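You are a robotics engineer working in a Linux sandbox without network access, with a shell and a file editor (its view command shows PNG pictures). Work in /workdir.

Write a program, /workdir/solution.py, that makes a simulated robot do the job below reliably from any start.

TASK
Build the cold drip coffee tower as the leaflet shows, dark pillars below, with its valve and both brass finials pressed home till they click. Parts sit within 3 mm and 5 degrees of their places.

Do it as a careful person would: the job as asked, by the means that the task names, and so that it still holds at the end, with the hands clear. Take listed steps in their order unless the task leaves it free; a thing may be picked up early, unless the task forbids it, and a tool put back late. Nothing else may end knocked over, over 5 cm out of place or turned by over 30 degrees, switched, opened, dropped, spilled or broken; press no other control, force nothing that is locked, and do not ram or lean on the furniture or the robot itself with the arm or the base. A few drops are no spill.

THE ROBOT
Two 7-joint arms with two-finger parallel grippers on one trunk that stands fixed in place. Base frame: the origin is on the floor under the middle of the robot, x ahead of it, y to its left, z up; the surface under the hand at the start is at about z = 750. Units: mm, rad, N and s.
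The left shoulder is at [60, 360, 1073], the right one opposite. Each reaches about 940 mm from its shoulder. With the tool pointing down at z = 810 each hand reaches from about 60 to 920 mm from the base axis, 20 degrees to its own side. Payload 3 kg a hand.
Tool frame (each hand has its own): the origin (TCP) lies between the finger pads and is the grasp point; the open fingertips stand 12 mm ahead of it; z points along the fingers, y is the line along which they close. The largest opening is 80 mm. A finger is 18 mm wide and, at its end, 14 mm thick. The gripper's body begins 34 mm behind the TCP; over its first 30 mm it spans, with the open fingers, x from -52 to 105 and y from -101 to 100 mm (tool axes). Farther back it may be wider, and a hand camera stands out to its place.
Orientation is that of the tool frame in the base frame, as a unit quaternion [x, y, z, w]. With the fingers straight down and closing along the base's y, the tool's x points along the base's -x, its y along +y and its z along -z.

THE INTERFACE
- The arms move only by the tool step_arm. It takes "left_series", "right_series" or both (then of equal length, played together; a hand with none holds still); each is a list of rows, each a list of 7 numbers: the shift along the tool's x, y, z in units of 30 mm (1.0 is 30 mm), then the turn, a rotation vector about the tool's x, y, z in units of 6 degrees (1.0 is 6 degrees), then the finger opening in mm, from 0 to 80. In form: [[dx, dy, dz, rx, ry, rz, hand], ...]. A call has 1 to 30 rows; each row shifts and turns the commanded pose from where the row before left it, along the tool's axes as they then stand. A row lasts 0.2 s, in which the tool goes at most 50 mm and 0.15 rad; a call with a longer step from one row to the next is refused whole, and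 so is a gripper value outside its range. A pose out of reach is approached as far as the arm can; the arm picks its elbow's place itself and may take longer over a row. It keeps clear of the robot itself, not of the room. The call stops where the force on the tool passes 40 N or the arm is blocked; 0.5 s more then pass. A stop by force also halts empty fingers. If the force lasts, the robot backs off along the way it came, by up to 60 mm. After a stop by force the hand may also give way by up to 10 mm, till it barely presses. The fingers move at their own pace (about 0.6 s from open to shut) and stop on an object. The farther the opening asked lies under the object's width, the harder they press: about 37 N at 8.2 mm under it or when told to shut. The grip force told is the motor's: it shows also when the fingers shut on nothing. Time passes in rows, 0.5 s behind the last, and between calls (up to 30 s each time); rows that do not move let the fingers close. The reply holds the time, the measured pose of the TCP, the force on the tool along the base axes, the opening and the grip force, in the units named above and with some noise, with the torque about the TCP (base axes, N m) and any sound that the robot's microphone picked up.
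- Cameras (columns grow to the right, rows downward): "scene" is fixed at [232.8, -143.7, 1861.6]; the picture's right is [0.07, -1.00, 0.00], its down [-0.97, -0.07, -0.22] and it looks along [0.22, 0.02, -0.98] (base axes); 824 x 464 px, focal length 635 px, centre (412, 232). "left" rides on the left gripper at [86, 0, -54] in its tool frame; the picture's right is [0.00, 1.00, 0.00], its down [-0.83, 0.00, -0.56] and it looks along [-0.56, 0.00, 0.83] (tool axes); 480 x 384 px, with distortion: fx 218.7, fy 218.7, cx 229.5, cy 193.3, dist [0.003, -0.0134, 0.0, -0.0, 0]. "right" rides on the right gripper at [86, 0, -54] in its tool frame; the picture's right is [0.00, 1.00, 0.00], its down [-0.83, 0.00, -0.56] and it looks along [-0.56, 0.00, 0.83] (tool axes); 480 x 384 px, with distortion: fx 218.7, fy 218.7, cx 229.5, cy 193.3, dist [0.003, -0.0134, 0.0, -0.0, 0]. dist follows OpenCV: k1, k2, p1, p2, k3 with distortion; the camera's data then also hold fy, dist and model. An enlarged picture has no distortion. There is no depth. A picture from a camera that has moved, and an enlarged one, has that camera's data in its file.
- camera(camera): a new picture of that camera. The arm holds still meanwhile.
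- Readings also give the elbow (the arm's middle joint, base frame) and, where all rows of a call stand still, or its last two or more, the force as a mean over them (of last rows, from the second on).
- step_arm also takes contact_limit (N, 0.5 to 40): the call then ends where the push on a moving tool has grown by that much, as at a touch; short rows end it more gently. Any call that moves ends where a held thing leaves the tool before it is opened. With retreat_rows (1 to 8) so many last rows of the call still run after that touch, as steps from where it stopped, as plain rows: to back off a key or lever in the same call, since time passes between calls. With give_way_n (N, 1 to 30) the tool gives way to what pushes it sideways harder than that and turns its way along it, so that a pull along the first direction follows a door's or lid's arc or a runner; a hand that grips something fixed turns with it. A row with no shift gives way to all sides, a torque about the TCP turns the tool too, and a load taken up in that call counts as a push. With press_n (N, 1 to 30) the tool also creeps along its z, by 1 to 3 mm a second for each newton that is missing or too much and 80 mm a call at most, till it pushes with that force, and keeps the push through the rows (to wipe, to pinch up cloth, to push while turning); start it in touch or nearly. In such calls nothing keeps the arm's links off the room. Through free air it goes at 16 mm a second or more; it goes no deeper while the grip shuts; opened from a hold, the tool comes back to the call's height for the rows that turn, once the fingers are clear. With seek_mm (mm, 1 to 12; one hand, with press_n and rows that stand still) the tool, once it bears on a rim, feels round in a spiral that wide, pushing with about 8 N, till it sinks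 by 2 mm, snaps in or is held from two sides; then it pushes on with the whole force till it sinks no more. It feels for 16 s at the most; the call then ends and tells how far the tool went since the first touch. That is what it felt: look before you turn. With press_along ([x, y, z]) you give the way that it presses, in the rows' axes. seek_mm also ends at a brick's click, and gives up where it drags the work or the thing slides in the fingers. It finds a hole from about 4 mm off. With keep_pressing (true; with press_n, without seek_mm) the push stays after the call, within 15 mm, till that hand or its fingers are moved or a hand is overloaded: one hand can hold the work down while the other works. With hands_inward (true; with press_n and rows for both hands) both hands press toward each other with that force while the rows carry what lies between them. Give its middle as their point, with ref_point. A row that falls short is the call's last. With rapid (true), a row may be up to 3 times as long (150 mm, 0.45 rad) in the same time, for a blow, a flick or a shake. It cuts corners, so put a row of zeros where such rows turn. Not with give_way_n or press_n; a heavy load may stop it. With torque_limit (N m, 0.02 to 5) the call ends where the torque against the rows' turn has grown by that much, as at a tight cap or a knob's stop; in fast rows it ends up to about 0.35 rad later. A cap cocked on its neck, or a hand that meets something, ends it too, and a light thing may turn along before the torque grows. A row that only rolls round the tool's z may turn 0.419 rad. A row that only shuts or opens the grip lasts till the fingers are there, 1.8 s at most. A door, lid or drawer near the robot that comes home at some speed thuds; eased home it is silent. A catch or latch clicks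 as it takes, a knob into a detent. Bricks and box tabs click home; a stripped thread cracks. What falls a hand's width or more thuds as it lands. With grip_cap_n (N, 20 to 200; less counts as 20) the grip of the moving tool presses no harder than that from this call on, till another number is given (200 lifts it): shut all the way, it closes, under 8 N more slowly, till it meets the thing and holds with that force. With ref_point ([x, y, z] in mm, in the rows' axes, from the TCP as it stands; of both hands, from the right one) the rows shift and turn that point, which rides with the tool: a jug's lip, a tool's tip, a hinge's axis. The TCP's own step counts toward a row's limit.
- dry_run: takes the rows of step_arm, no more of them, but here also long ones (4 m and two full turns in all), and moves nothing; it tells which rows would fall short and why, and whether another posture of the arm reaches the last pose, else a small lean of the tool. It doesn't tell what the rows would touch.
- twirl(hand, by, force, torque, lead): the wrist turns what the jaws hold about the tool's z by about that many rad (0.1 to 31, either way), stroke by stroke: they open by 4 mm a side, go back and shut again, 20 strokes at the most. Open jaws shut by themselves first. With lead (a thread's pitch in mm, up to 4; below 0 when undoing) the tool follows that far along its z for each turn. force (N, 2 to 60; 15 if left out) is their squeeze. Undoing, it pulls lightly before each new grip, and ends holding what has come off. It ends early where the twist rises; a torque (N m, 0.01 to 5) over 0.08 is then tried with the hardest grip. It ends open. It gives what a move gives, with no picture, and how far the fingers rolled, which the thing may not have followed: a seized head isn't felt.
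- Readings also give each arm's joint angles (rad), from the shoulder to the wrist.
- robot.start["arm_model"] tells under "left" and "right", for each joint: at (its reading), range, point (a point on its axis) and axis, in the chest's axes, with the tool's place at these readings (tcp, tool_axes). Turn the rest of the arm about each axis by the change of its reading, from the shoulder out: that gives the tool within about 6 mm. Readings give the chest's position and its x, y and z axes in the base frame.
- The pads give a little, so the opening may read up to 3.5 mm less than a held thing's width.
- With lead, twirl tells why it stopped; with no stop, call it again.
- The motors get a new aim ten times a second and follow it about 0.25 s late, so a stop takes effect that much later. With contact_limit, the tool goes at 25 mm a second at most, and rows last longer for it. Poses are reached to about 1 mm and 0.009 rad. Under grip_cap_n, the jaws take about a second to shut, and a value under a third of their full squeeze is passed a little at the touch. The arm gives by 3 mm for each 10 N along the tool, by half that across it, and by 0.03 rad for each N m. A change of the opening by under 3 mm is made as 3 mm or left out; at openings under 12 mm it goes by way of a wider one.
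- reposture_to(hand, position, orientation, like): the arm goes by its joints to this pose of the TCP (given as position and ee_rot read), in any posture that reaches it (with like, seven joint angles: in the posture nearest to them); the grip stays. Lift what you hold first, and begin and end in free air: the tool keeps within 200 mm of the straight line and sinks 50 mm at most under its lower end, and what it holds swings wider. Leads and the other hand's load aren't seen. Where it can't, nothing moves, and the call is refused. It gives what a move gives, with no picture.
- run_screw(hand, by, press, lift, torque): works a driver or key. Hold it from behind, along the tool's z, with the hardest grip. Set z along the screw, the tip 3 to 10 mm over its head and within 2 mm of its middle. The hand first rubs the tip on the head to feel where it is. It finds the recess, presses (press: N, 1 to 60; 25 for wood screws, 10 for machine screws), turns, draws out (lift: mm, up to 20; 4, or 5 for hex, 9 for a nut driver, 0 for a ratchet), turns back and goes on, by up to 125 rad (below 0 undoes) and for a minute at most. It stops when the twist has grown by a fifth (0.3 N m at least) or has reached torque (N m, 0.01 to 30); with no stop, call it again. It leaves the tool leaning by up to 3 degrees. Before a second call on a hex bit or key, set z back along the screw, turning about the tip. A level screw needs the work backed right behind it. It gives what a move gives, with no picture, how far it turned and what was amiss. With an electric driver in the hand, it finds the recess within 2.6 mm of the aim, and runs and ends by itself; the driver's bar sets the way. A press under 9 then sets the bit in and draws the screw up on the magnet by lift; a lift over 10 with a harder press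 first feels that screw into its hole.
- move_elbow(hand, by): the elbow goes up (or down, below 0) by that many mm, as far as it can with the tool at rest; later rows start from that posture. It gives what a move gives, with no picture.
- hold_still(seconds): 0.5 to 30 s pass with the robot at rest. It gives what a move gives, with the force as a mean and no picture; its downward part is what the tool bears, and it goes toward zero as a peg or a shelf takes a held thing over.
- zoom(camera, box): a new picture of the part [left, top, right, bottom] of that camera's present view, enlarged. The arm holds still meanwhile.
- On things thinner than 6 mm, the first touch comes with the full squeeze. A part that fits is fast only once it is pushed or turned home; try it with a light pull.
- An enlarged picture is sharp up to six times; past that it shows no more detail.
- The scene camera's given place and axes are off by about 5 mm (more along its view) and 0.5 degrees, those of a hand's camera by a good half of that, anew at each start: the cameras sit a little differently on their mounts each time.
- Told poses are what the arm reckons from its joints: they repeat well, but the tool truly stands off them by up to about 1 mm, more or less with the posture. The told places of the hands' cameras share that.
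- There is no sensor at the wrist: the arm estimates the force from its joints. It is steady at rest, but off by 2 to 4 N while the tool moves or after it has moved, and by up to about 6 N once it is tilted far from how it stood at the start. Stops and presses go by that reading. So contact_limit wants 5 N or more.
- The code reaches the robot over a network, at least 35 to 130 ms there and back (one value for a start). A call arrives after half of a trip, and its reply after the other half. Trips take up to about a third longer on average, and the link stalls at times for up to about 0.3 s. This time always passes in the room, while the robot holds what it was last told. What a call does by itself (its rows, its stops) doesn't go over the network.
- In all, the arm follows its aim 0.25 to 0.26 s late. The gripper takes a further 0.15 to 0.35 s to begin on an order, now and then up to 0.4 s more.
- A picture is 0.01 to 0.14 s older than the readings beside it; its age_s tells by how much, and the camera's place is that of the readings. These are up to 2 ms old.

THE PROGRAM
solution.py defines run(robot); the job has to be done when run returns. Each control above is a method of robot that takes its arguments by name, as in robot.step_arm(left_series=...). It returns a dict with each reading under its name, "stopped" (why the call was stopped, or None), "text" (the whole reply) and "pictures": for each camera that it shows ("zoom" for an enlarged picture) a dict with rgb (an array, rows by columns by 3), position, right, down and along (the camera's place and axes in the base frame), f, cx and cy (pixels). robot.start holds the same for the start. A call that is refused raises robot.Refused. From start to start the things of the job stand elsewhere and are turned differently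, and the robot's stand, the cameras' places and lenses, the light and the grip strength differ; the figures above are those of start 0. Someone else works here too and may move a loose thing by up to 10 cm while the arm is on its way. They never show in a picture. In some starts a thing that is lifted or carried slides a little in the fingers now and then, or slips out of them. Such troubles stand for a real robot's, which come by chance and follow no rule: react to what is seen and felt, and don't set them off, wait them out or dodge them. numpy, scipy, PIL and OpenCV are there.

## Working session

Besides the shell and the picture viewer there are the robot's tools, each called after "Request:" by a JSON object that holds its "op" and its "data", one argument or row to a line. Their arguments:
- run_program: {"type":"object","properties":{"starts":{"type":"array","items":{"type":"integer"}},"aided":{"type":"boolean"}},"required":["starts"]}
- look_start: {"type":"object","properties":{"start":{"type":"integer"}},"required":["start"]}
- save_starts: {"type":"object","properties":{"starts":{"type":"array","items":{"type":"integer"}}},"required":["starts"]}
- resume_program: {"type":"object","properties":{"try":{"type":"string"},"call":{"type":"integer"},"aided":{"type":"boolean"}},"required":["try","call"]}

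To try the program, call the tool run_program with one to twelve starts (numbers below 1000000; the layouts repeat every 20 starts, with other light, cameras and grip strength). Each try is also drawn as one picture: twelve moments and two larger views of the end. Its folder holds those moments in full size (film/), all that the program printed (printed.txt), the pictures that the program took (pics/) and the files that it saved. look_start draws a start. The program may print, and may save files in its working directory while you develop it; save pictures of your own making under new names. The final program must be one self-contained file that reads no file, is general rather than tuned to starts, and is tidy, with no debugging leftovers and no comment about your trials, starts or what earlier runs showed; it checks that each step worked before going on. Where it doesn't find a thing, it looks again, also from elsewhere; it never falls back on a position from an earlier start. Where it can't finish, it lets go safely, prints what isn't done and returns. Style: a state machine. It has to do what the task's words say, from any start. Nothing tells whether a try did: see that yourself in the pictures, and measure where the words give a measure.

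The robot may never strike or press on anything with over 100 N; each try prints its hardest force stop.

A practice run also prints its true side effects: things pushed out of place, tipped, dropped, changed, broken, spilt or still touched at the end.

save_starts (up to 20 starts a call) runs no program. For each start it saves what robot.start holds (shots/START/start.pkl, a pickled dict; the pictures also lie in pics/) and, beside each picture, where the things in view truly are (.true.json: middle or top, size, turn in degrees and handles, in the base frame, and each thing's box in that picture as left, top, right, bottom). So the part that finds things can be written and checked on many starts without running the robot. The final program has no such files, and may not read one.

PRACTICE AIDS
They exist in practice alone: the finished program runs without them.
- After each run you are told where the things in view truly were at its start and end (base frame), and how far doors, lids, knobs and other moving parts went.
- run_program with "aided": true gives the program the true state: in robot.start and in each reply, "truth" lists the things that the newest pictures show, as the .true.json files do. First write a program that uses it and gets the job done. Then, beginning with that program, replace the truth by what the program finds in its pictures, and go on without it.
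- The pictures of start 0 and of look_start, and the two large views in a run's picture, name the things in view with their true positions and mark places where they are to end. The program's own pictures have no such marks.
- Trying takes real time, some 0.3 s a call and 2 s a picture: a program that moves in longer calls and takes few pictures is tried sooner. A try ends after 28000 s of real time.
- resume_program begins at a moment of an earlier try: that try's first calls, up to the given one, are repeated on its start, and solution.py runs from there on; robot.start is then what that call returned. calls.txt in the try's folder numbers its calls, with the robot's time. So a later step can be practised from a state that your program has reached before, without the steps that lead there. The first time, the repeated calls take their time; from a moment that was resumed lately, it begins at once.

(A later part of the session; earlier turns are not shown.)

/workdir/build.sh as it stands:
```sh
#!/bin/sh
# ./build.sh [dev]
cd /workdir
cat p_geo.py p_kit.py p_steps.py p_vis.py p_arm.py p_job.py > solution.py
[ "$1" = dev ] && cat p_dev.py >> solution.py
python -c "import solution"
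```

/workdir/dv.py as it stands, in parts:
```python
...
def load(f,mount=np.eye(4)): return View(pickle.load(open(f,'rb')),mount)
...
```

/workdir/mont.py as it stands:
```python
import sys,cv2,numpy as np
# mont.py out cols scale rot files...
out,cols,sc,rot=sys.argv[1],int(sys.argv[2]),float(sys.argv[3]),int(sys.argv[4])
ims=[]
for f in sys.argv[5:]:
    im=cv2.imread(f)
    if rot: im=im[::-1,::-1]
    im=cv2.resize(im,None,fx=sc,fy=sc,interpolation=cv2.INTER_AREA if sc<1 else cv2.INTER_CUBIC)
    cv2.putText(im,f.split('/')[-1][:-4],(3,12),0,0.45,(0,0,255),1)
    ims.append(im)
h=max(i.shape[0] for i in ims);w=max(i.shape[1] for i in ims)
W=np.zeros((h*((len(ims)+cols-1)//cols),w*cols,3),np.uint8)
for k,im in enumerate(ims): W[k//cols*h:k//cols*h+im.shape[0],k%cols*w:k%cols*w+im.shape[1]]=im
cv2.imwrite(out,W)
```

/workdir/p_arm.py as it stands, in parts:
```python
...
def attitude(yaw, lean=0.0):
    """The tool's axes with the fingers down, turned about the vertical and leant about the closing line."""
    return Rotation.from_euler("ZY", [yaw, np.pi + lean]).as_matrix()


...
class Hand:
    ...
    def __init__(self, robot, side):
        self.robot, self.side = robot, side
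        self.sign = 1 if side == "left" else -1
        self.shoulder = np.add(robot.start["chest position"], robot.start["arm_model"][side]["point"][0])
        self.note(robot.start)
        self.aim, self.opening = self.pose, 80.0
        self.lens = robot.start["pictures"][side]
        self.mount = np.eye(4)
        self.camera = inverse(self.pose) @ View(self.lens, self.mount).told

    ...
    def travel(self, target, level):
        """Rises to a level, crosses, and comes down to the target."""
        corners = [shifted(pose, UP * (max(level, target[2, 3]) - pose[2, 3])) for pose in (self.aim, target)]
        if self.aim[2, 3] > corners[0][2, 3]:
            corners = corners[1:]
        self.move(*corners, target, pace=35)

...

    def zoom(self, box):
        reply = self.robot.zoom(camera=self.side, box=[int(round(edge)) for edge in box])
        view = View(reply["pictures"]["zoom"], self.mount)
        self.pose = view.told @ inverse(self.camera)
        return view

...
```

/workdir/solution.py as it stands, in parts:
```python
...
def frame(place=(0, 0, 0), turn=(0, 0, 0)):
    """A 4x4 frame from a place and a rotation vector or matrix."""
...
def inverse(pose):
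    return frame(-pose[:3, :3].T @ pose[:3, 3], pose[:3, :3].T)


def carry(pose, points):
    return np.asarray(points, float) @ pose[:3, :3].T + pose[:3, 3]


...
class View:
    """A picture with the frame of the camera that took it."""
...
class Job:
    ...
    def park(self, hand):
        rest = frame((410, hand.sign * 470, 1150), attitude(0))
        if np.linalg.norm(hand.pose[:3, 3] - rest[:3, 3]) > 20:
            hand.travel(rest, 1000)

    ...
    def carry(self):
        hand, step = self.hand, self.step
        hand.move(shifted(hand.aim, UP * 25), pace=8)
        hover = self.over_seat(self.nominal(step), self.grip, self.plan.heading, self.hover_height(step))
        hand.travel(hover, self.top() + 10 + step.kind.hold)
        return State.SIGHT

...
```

Request:
{"op": "run_program", "data": {
  "starts": [0],
  "aided": true
}}

```text
start 0: the program crashed; ended at 373 s after 264 calls; force stops 0; side effects: dt tray left is still touched; picture: runs/011_start0/film.png
truly, at the start (base frame, mm): drip tower foot middle [611.0, -44.0, 766.0], turned -96.0 degrees; tower deck middle [561.0, 345.0, 766.0], turned -91.0 degrees; tower deck middle [477.0, 346.0, 766.0], turned -91.0 degrees; long dark pillar middle [563.0, 228.0, 812.0], turned -91.0 degrees; long dark pillar middle [562.0, 165.0, 812.0], turned -91.0 degrees; short pale pillar middle [497.0, 230.0, 802.0], turned -91.0 degrees; short pale pillar middle [496.0, 166.0, 802.0], turned -91.0 degrees; white drip spreader middle [422.0, 171.0, 762.0], turned -91.0 degrees; glass carafe middle [539.0, -288.0, 786.0], turned -92.0 degrees; black drip catcher middle [435.0, -284.0, 762.0], turned -92.0 degrees; glass brew cylinder middle [535.0, -388.0, 782.0], turned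 -92.0 degrees; steel coffee filter middle [431.0, -384.0, 778.0], turned -92.0 degrees; glass water tank middle [531.0, -492.0, 785.0], turned -92.0 degrees; wooden tank cover middle [427.0, -488.0, 765.0], turned -92.0 degrees; brass finial middle [412.0, 397.0, 767.0], turned -91.0 degrees; brass finial middle [411.0, 335.0, 767.0], turned -91.0 degrees
truly, at the end (base frame, mm): drip tower foot middle [611.0, -44.0, 766.0], turned -96.0 degrees; tower deck middle [612.0, -45.0, 863.0], turned -96.0 degrees; tower deck middle [611.0, -45.0, 945.0], turned -96.0 degrees; long dark pillar middle [617.0, 17.0, 824.0], turned -91.0 degrees; long dark pillar middle [605.0, -106.0, 824.0], turned -120.0 degrees; short pale pillar middle [617.0, 17.0, 916.0], turned -91.0 degrees; short pale pillar middle [605.0, -106.0, 916.0], turned -120.0 degrees; white drip spreader middle [610.0, -44.0, 920.0], turned -136.0 degrees; glass carafe middle [610.0, -44.0, 798.0], turned -92.0 degrees; black drip catcher middle [609.0, -45.0, 831.0], turned -122.0 degrees; glass brew cylinder middle [611.0, -44.0, 882.0], turned -92.0 degrees; steel coffee filter middle [611.0, -44.0, 894.0], turned -92.0 degrees; glass water tank middle [531.0, -492.0, 785.0], turned -92.0 degrees; wooden tank cover middle [427.0, -488.0, 765.0], turned -92.0 degrees; brass finial middle [412.0, 397.0, 767.0], turned -91.0 degrees; brass finial middle [411.0, 335.0, 767.0], turned -91.0 degrees
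5] [-0.2  -0.15  0.08] [0.2 1.  0.7]
[231]  miss [-0.14 -0.09  0.15] [-0.2  -0.15  0.08] [0.3 0.6 0.3]
[232]  at 10 [ 0.14 -0.11  9.45] [ 0.9  1.5 -0.4] None 
[233]  at 3 [0.24 0.19 2.85] [ 0.3  0.5 -1. ] None 
[234]  at -3 [ 0.64 -0.21  0.45] [ 0.   1.  -1.1] stopped in row 6 (left hand): the force on the tool changed by as much as was asked; the commanded pose now lies on the row's line, as far along as the tool got 
[238] check 0.96 [-0.29  0.04  0.06] 0.38
[238] deck left -1.00 180.00 -5.50
[240] hover 0.98 [1.3  0.11 0.17]
[243] low 0.83 [0.35 0.32 0.63] err [-0.34  0.53 -0.36]
[244] width 53.60 56.30 [-0.3  1.7 -1.8] ight_elbow: [-67.9, -478.0, 1350.1]
left joints allow a turn about the tool's z of: [4.538, -2.793]
chest position: [-0.2, -0.0, 1073.0]
chest axes: [[1.0, 0.0, 0.0], [0.0, 1.0, 0.0], [0.0, 0.0, 1.0]]
[247] held 0.79 [0.81 1.17 0.26] [ 0.1   0.12 -0.79] 53.60
[248] board 0.94 [-0.13 -0.5  -0.24] -0.12
[249] guide 0.95 [ 0.02 -0.37  0.03] [-0.27  0.35  0.03]
[250] guide 0.97 [0.17 0.95 0.01] [0.09 0.68 0.01]
[251]  miss [-1.1  -0.58 -0.22] [-0.09  0.18 -0.17] [ 0.7  1.3 -0.1]
[252]  miss [ 0.1  -0.48 -0.02] [-0.09  0.18 -0.17] [0.7 0.8 0. ]
[253]  miss [ 0.   -0.08  0.28] [-0.09  0.18 -0.17] [ 0.9  2.  -0.7]
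[254]  at 20 [ 0.2  -0.02 20.02] [ 1.1  1.7 -0.6] None 
[255]  at 3 [ 0.4  -0.12  3.42] [ 1.4  2.9 -1. ] None 
[256]  at -3 [ 0.6  -0.49  1.22] [ 0.2  2.4 -0.5] stopped in row 6 (left hand): the force on the tool changed by as much as was asked; the commanded pose now lies on the row's line, as far along as the tool got 
[260] check 0.95 [ 0.15 -0.45  0.74] 0.42
[260] finial left -45.00 180.00 0.00
[262] hover 0.93 [ 1.59 -0.29 -0.68]
Traceback (most recent call last):
  File "solution.py", line 984, in run
    Job(Counter(robot)).run()
    ~~~~~~~~~~~~~~~~~~~~~~~^^
  File "solution.py", line 724, in run
    state = getattr(self, state.name.lower())()
  File "solution.py", line 847, in grasp
    hand.move(tool, pace=4, contact_limit=8)
    ~~~~~~~~~^^^^^^^^^^^^^^^^^^^^^^^^^^^^^^^
  File "solution.py", line 643, in move
    raise Halted(stopped)
<run_path>.Halted: stopped in row 7 (left hand): the force on the tool changed by as much as was asked; the commanded pose now lies on the row's line, as far along as the tool got
```

```bash
cd /workdir && grep -v -e '^left joints' -e '^chest' runs/011_start0/printed.txt | sed -e 's/stopped in row.*/STOP/' -e 's/ight_elbow.*//' -e 's/\] [^ ]*_elbow.*/]/' | grep -v '^right joints' | cut -c1-150 | head -175
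```

```text
[14] right 6 0.94 [610.99 -45.31 749.92] [1.58 0.33 2.33] [-0.37 -0.08  0.13]
[27] left 6 0.94 [611.58 -44.3  750.47] [ 0.4  -1.26  2.88] [ 0.03  0.11 -0.05]
[28] carafe right 0.00 180.00 -0.00
[30] hover 0.97 [ 0.12 -0.83 -0.73]
[33] low 0.90 [-0.22 -0.37  0.16] err [-1.1  -0.96 -0.53]
[34] width 58.00 58 [0.3 0.  0. ]
[37] held 0.90 [ 0.4  -0.28 -0.04] [ 0.07 -0.11 -0.  ] 58.00
[38] board 0.86 [-0.75 -1.26 -1.  ] 0.23
[39]  miss [-0.17 -0.65  0.17] [ 0.42 -0.    0.08] [1.4 0.4 0.7]
[40]  miss [ 0.03 -0.35  0.27] [ 0.42 -0.    0.08] [-0.6  0.4  2.6]
[41]  miss [ 0.03 -0.35  0.07] [ 0.42 -0.    0.08] [-0.7 -0.2  2. ]
[42]  at 3 [-0.03  0.35  4.33] [ 1.9 -0.4  5.5] None 
[43]  at 3 [-0.16  0.27  2.83] [ 1.9 -0.5  2.3] None 
[44]  at -3 [-0.01  0.45  1.03] [-1.5  0.   1.8] STOP
[48] check 0.90 [-0.36  0.37  0.99] 0.15
[48] drip catcher right 30.00 180.00 -0.00
[50] hover 0.94 [ 0.34 -0.57 -1.14]
[53] low 0.94 [ 0.23 -0.24  0.58] err [-1.23 -0.87 -1.49]
[54] width 49.20 50 [ 1.  -0.2  0.9]
[57] held 0.91 [ 0.09 -0.92  0.25] [-0.11  0.19  0.  ] 49.20
[58] board 0.89 [-0.02  0.48  0.52] -0.02
[59] guide 0.91 [ 0.22 -0.2   0.11] [-0.14  0.16  0.11]
[60]  miss [0.59 0.53 0.51] [0.2  0.19 0.  ] [0.8 0.4 2.4]
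[61]  miss [-0.51  0.53  0.01] [0.2  0.19 0.  ] [ 1.5  0.5 -0.3]
[62]  miss [ 0.19 -0.63  0.01] [ 0.09  0.19 -0.  ] [-0.2  0.1  1.1]
[63]  at 3 [0.11 0.03 3.19] [2.5 0.2 0.5] None 
[64]  at 3 [0.21 0.03 3.29] [2.4 0.1 0.5] None 
[65]  at -3 [0.41 0.43 0.69] [2.8 0.3 1.7] STOP
[69] check 0.94 [-0.8  -0.83  0.57] 0.45
[69] dark pillar left 30.00 180.00 -0.00
[72] hover 0.93 [ 1.5   0.1  -0.06]
[75] low 0.94 [0.04 0.33 0.26] err [-0.54 -1.02 -1.22]
[76] width 19.80 22 [ 0.6  1.1 -0.1] r
[79] held 0.91 [-0.4  -1.5  -0.13] [-0.66  0.45  0.01] 19.80
[80] board 0.89 [0.21 0.82 0.8 ] -0.25
[81]  miss [ 0.05 -1.16  0.8 ] [-0.03 -0.03  0.12] [-0.1  1.7 -1.2]
[82]  miss [ 0.25 -0.26  0.6 ] [-0.03 -0.02  0.  ] [-0.2  0.5 -1.2]
[83]  miss [-0.15  0.04 -0.7 ] [-0.03 -0.03  0.12] [-0.2  0.9 -0.9]
[84]  at 13 [-0.25 -0.34 12.3 ] [ 1.3  0.8 -0.5] None 
[85]  at 3 [-0.15 -0.14  2.1 ] [ 0.   1.6 -0.8] None 
[86]  at -3 [ 0.25 -0.34  0.9 ] [ 0.2  2.2 -1.5] STOP
[90] check 0.95 [0.48 0.02 0.09] 0.51
[90] dark pillar left 0.00 180.00 0.00
[92] hover 0.95 [ 1.41  0.63 -0.21]
[95] low 0.95 [0.56 0.35 0.33] err [-1.41  0.07 -0.96]
[96] width 19.80 22 [-0.1  2.1 -0.9] 
[99] held 0.93 [-0.53 -0.18 -0.17] [-0.12  0.67  0.  ] 19.80
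[100] board 0.90 [ 0.18  0.05 -0.  ] 0.03
[101]  miss [0.66 0.03 1.05] [0.02 0.27 0.08] [ 0.6  1.  -1.2]
[102]  miss [ 0.66  0.03 -0.25] [0.02 0.27 0.08] [-0.2  1.  -0.8]
[103]  miss [-0.34  0.03  0.45] [0.02 0.27 0.08] [ 0.3  0.5 -2. ]
[104]  at 13 [ 0.62 -0.13 13.25] [ 1.   0.8 -0.8] None 
[105]  at 3 [ 0.94 -0.03  2.85] [ 0.4  1.  -0.4] None 
[106]  at -3 [ 0.94 -0.03  0.85] [-0.4  1.   6.1] None 
[110] check 0.94 [0.64 0.1  1.14] 0.53
[110] deck left -1.00 180.00 -5.57
[112] hover 0.97 [1.17 0.09 0.16]
[115] low 0.84 [0.25 0.02 0.57] err [-0.97 -0.53 -1.09]
[116] width 53.60 56.30 [-0.2  1.9 -0.9] 
[119] held 0.79 [0.06 1.11 0.25] [0.01 0.16 0.01] 53.60
[120] board 0.90 [-0.19 -0.14 -0.02] -0.02
[121] guide 0.97 [ 0.26 -0.05  0.01] [ 0.74 -0.03  0.01]
[122] guide 0.98 [ 0.5  0.7 -0. ] [ 1.15  0.8  -0.  ]
[123]  miss [-0.51 -0.33  0.87] [-0.01  0.1  -0.02] [-0.8  1.4 -2. ]
[124]  miss [-0.09 -0.53  0.77] [-0.01  0.21 -0.02] [ 0.5  0.7 -0.6]
[125]  miss [-0.41  0.37 -0.53] [-0.01  0.1  -0.02] [0.  1.1 0.1]
[126]  at 20 [-0.69 -0.37 20.53] [0.  2.  0.1] None 
[127]  at 3 [-0.69 -0.17  3.23] [1.  0.8 0.1] None 
[128]  at -3 [-0.09 -0.59  1.24] [0.4 2.1 5.8] None 
[132] check 0.95 [-0.32 -0.37  1.08] 0.42
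[132] brew cylinder right 0.00 180.00 -0.00
[135] hover 0.91 [ 0.17 -0.91 -0.86]
[138] low 0.95 [-0.07 -0.03  0.55] err [-0.89 -0.43 -0.79]
[139] width 42.40 42 [-0.1 -0.8  3.2]
[142] held 0.97 [-0.04 -0.73  0.14] [ 0.09 -0.06 -0.  ] 42.40
[143] board 0.86 [-0.5  -1.28 -0.11] 0.34
[144]  miss [ 0.46  0.48 -0.11] [-0.06  0.04 -0.05] [ 1.3 -0.8  2.2]
[145]  miss [-0.44  0.18 -0.11] [-0.06  0.04 -0.16] [ 1.  -0.8  0.1]
[146]  miss [ 0.28 -0.12 -0.12] [-0.06 -0.07 -0.05] [0.8 0.7 0.5]
[147]  at 10 [-0.36  0.02  9.71] [ 0.5 -0.9  1.4] None 
[148]  at 3 [-0.28  0.32  3.12] [0.3 1.2 2.4] None 
[149]  at -3 [-0.06  0.72  0.11] [0.  0.  8.2] None 
[153] check 0.86 [-0.1   0.35  0.05] 0.09
[153] coffee filter right 0.00 180.00 0.00
[155] hover 0.82 [ 0.78 -0.89 -0.57]
[158] low 0.86 [-0.14  0.37  0.26] err [ 1.09 -0.08 -0.84]
[159] width 41.00 42 [-1.3  0.   0.4]
[162] held 0.89 [ 0.35 -0.45 -0.  ] [0.   0.05 0.  ] 41.00
[163] board 0.86 [ 0.13  0.13 -0.03] -0.03
[164] guide 0.87 [-0.17  0.07  0.02] [-0.27  0.42  0.02]
[165]  miss [0.13 0.41 0.01] [-0.22 -0.13 -0.11] [ 1.  -0.2  1.2]
[166]  miss [ 0.03  0.41 -0.39] [-0.22 -0.13 -0.  ] [1.3 0.9 1.5]
[167]  miss [ 0.03 -0.59 -0.19] [-0.22 -0.13 -0.11] [-0.4 -0.8  1.4]
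[168]  at 36 [-0.03 -0.41 35.89] [0.1 0.8 2.3] None 
[169]  at 3 [ 0.27 -0.31  2.29] [1.7 1.3 1.3] None 
[170]  at -3 [ 0.68 -0.2  -0.32] [ 0.5 -0.5  1.1] STOP
[174] check 0.87 [ 0.56  0.41 -0.57] 0.58
[174] drip spreader left 45.00 180.00 -0.00
[177] hover 0.79 [1.65 0.19 0.07]
[180] low 0.78 [-0.11  0.64  0.42] err [-1.57  0.66 -0.67]
[181] width 40.10 42 [ 1.1  1.  -0.8] r
[184] held 0.79 [ 0.39  0.02 -0.02] [ 0.02 -0.1   0.  ] 40.10
[185] board 0.91 [0.36 1.15 0.78] -0.17
[186] guide 0.84 [-0.52  0.04 -0.03] [-0.21  0.9  -0.03]
[187]  miss [-0.16  0.41  0.49] [-0.02 -0.05  0.  ] [ 0.4  2.  -0.2]
[188]  miss [-0.26  0.41 -0.31] [-0.02 -0.05  0.  ] [-0.2  1.9  0. ]
[189]  miss [-0.36  0.31 -0.71] [-0.02 -0.05  0.  ] [-0.4  1.9  0.6]
[190]  at 3 [ 0.06 -0.11  2.91] [-0.3  3.7  0.1] None 
[191]  at 3 [ 0.06 -0.11  3.11] [-0.3  3.8  0.4] None 
[192]  at -3 [ 0.1  -0.21  0.02] [0.4 3.6 5. ] None 
[196] check 0.79 [-0.4  -0.1   0.16] 0.33
[196] pale pillar left 30.00 180.00 0.00
[198] hover 0.94 [ 1.06 -0.03  0.5 ]
[201] low 0.97 [0.42 0.16 0.2 ] err [-0.22  1.12 -1.16]
[202] width 19.80 22 [-0.4  3.1 -0.1] r
[205] held 0.94 [-0.41  0.82 -0.22] [ 0.67  0.41 -0.01] 19.80
[206] board 0.94 [-0.31 -0.15  0.08] -0.04
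[207] guide 0.95 [-0.57  0.19  0.  ] [-0.55 -0.01  0.27]
[208]  miss [-0.4   0.23  0.56] [-0.01 -0.09  0.24] [ 0.8  1.1 -0.3]
[209]  miss [-0.7   0.03 -0.24] [-0.01 -0.09  0.24] [ 0.5  2.1 -1. ]
[210]  miss [-0.4   0.33 -0.64] [-0.01 -0.09  0.24] [ 0.3  2.1 -0.2]
[211]  at 10 [-0.16  0.41  9.94] [1.2 0.4 0.3] None 
[212]  at 3 [-0.66  0.11  3.04] [ 1.   0.8 -0.2] None 
[213]  at -3 [0.2  0.07 0.24] [1.1 2.5 4.8] None 
[217] check 0.94 [-0.12  0.51  0.15] 0.08
[217] pale pillar left 0.00 180.00 -0.00
[219] hover 0.94 [ 1.06 -0.33  0.48]
[222] low 0.99 [0.58 0.36 0.3 ] err [-0.42  0.55 -1.58]
[223] width 19.80 22 [ 1.4  2.1 -1.5] 
[226] held 0.94 [-0.57  0.63 -0.69] [ 0.35  0.71 -0.  ] 19.80
[227] board 0.92 [ 0.18  0.4  -0.29] 0.16
[228] guide 0.93 [-0.09 -1.07  0.  ] [-0.07 -0.4  -0.26]
[229]  miss [ 0.16 -0.19  0.85] [-0.2  -0.15  0.08] [-0.2  0.7 -0.2]
[230]  miss [ 0.06 -0.09 -0.55] [-0.2  -0.15  0.08] [0.2 1.  0.7]
[231]  miss [-0.14 -0.09  0.15] [-0.2  -0.15  0.08] [0.3 0.6 0.3]
[232]  at 10 [ 0.14 -0.11  9.45] [ 0.9  1.5 -0.4] None 
[233]  at 3 [0.24 0.19 2.85] [ 0.3  0.5 -1. ] None 
[234]  at -3 [ 0.64 -0.21  0.45] [ 0.   1.  -1.1] STOP
[238] check 0.96 [-0.29  0.04  0.06] 0.38
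[238] deck left -1.00 180.00 -5.50
[240] hover 0.98 [1.3  0.11 0.17]
[243] low 0.83 [0.35 0.32 0.63] err [-0.34  0.53 -0.36]
[244] width 53.60 56.30 [-0.3  1.7 -1.8] 
[247] held 0.79 [0.81 1.17 0.26] [ 0.1   0.12 -0.79] 53.60
[248] board 0.94 [-0.13 -0.5  -0.24] -0.12
[249] guide 0.95 [ 0.02 -0.37  0.03] [-0.27  0.35  0.03]
[250] guide 0.97 [0.17 0.95 0.01] [0.09 0.68 0.01]
[251]  miss [-1.1  -0.58 -0.22] [-0.09  0.18 -0.17] [ 0.7  1.3 -0.1]
[252]  miss [ 0.1  -0.48 -0.02] [-0.09  0.18 -0.17] [0.7 0.8 0. ]
[253]  miss [ 0.   -0.08  0.28] [-0.09  0.18 -0.17] [ 0.9  2.  -0.7]
[254]  at 20 [ 0.2  -0.02 20.02] [ 1.1  1.7 -0.6] None 
[255]  at 3 [ 0.4  -0.12  3.42] [ 1.4  2.9 -1. ] None 
[256]  at -3 [ 0.6  -0.49  1.22] [ 0.2  2.4 -0.5] STOP
[260] check 0.95 [ 0.15 -0.45  0.74] 0.42
[260] finial left -45.00 180.00 0.00
[262] hover 0.93 [ 1.59 -0.29 -0.68]
Traceback (most recent call last):
  File "solution.py", line 984, in run
    Job(Counter(robot)).run()
    ~~~~~~~~~~~~~~~~~~~~~~~^^
  File "solution.py", line 724, in run
    state = getattr(self, state.name.lower())()
  File "solution.py", line 847, in grasp
    hand.move(tool, pace=4, contact_limit=8)
    ~~~~~~~~~^^^^^^^^^^^^^^^^^^^^^^^^^^^^^^^
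  File "solution.py", line 643, in move
    raise Halted(stopped)
<run_path>.Halted: STOP
```

View /workdir/runs/011_start0/film.png

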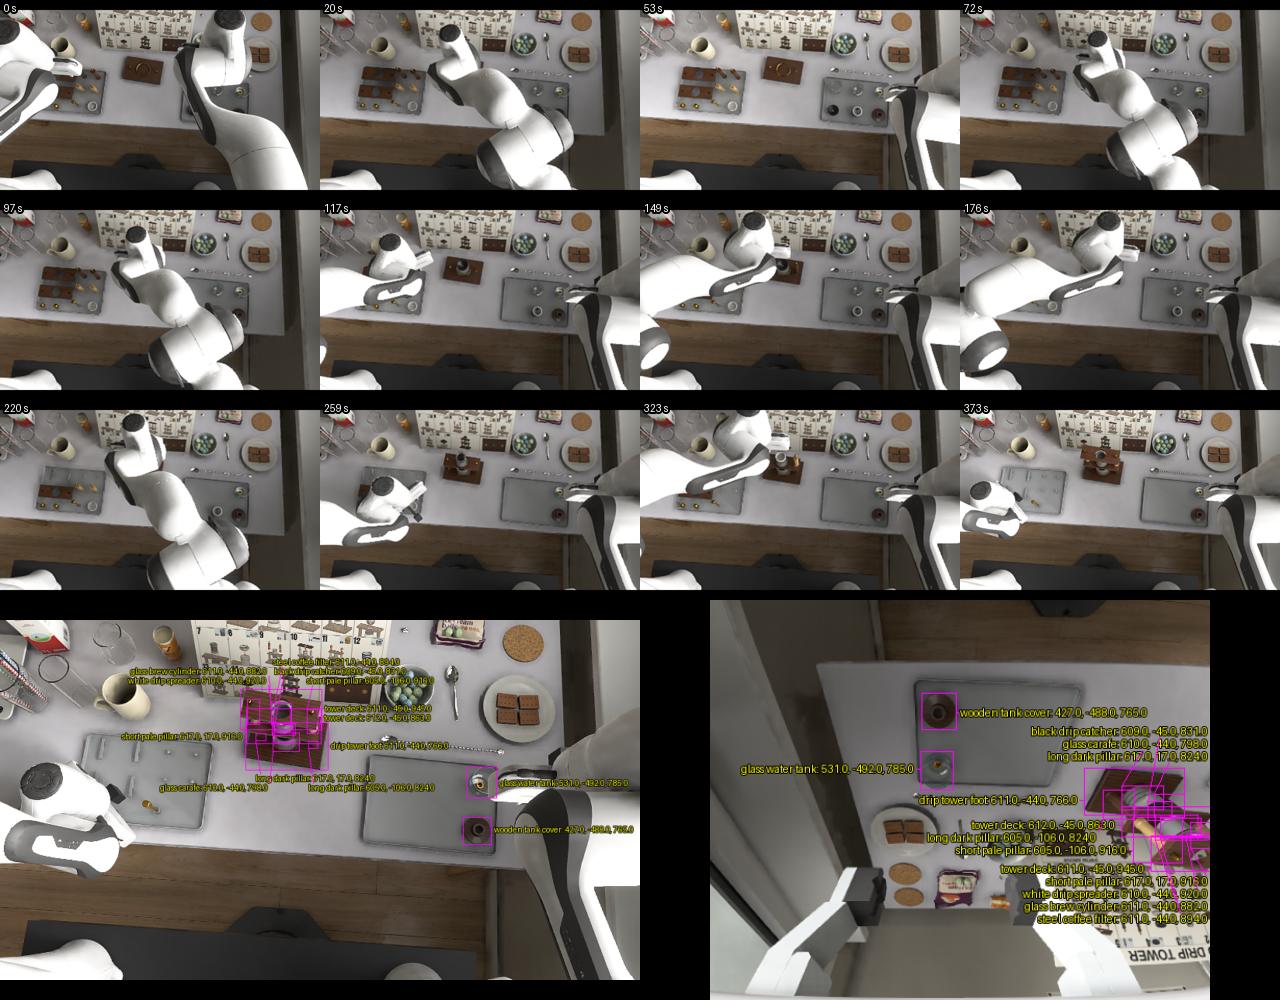

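```bash
cd /workdir && python - <<'EOF'
import json,glob
seen={}
for f in sorted(glob.glob('shots/*/pics/*.true.json')):
    for t in json.load(open(f))['things']:
        if not any(k in t['name'] for k in('pillar','deck','finial','glass carafe','drip','cylinder','filter','tank')):
            seen.setdefault(t['name'],set()).add((int(f.split('/')[1]),tuple(t['centre']),tuple(t['size']),t['yaw'],tuple(t['foot_top_z'])))
for k,v in seen.items():
    print(k,len(v),sorted(v)[:4])
EOF
cp runs/011_start0/pics/262_zoom.png v/b.png; python mont.py v/a.png 3 1 1 runs/011_start0/o262.jpg runs/011_start0/o050.jpg runs/011_start0/o177.jpg runs/011_start0/o247.jpg runs/011_start0/o248.jpg runs/011_start0/o228.jpg
```

```text
(no output)
```

View /workdir/v/a.png

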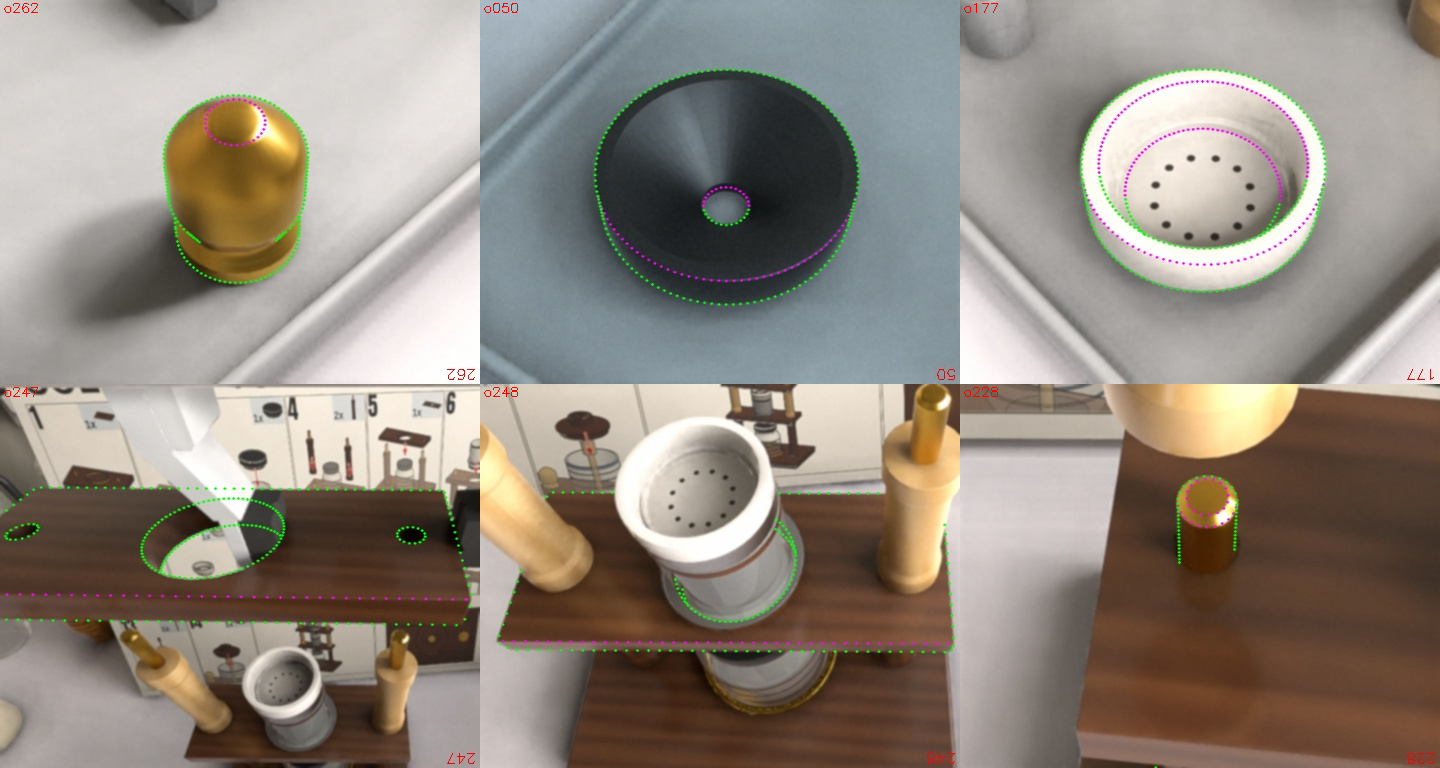

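```bash
cd /workdir && grep -h -i -E "tray|leaflet|holder|mug|straw|glass" runs/00[3-6]*/printed.txt | grep -v -E "carafe|cylinder|water tank" | cut -c1-220 | head -20; python mont.py v/a.png 2 1.6 1 runs/004_start12/L1.png runs/004_start12/R1.png
```

```text
(no output)
```

View /workdir/v/a.png

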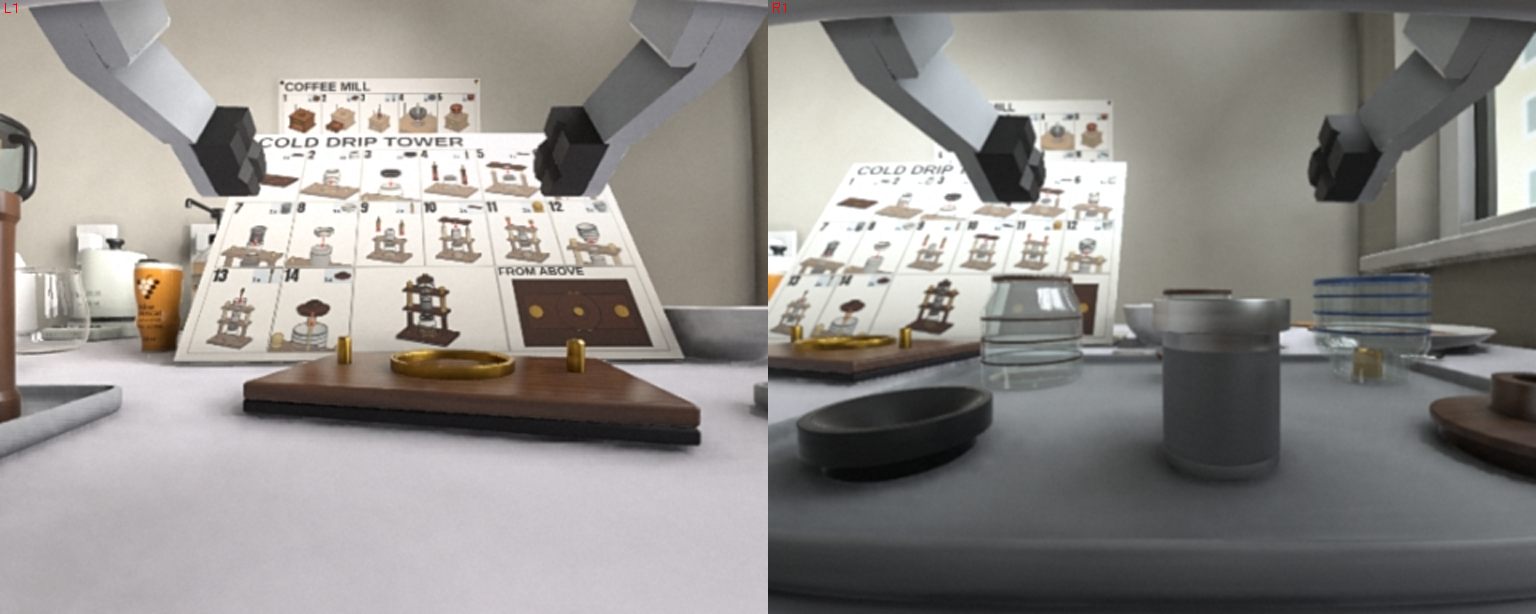

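```bash
cd /workdir && python - <<'EOF'
s=open('p_arm.py').read()
s=s[:s.index('    def zoom(self, box):')]+'''    def zoom(self, corner, size):
        box = [int(round(edge)) for edge in (*corner, *(corner + size))]
        return self.robot.zoom(camera=self.side, box=box)["pictures"]["zoom"]

    def view_of(self, picture):
        view = View(picture, self.mount)
        self.pose = view.told @ inverse(self.camera)
        return view

    def look(self, points, margin):
        """An enlarged picture of the points, with so many mm round them."""
        local = carry(inverse(self.pose @ self.camera @ self.mount), points)
        depth = np.maximum(local[:, 2:], 30)
        pixels = local[:, :2] / depth * self.lens["f"] + [self.lens["cx"], self.lens["cy"]]
        border = margin * self.lens["f"] / depth
        low, high = np.clip((pixels - border).min(0), 0, self.size), np.clip((pixels + border).max(0), 0, self.size)
        size = self.size * max(1 / 6, *((high - low) / self.size))
        return self.view_of(self.zoom(np.clip((low + high - size) / 2, 0, self.size - size), size))

    def panorama(self):
        """The whole view, three times enlarged, put together from nine pictures."""
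        tiles = [self.zoom(self.size * [column, row] / 3, self.size / 3) for row in range(3) for column in range(3)]
        rgb = np.vstack([np.hstack([tile["rgb"] for tile in tiles[k:k + 3]]) for k in (0, 3, 6)])
        return self.view_of({**tiles[0], "rgb": rgb})
'''
s=s.replace('''        self.mount = np.eye(4)
''','''        self.size = np.array(self.lens["rgb"].shape[1::-1])
        self.mount = np.eye(4)
''')
open('p_arm.py','w').write(s)
EOF
./build.sh dev && cat >> solution.py <<'EOF'
def run(robot):
    import pickle
    seen={}
    class R(Counter):
        def __getattr__(s,k):
            def f(**a):
                r=getattr(s.r,k)(**a)
                for t in r.get('truth') or []: seen[(t['name'],tuple(t['centre']))]=t
                if k=='zoom': tiles.append(r['pictures']['zoom'])
                return r
            return f
    job=Job(R(robot))
    for t in robot.start['truth']: seen[(t['name'],tuple(t['centre']))]=t
    for h in job.hands: job.park(h)
    for h in job.hands:
        tiles=[]
        h.travel(frame((400,h.sign*290,1100),attitude(0,.35)),1100)
        v=h.panorama()
        print([(t['f'],t['cx'],t['cy']) for t in tiles])
        rgb = np.vstack([np.hstack([tile["rgb"] for tile in tiles[k:k + 3]]) for k in (0, 3, 6)])
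        pickle.dump({**tiles[0],'rgb':rgb},open('pan_'+h.side+'.pkl','wb')); cv2.imwrite('pan_'+h.side+'.png',rgb[...,::-1])
        job.park(h)
    pickle.dump(list(seen.values()),open('truth.pkl','wb'))
EOF
```

```text
(no output)
```

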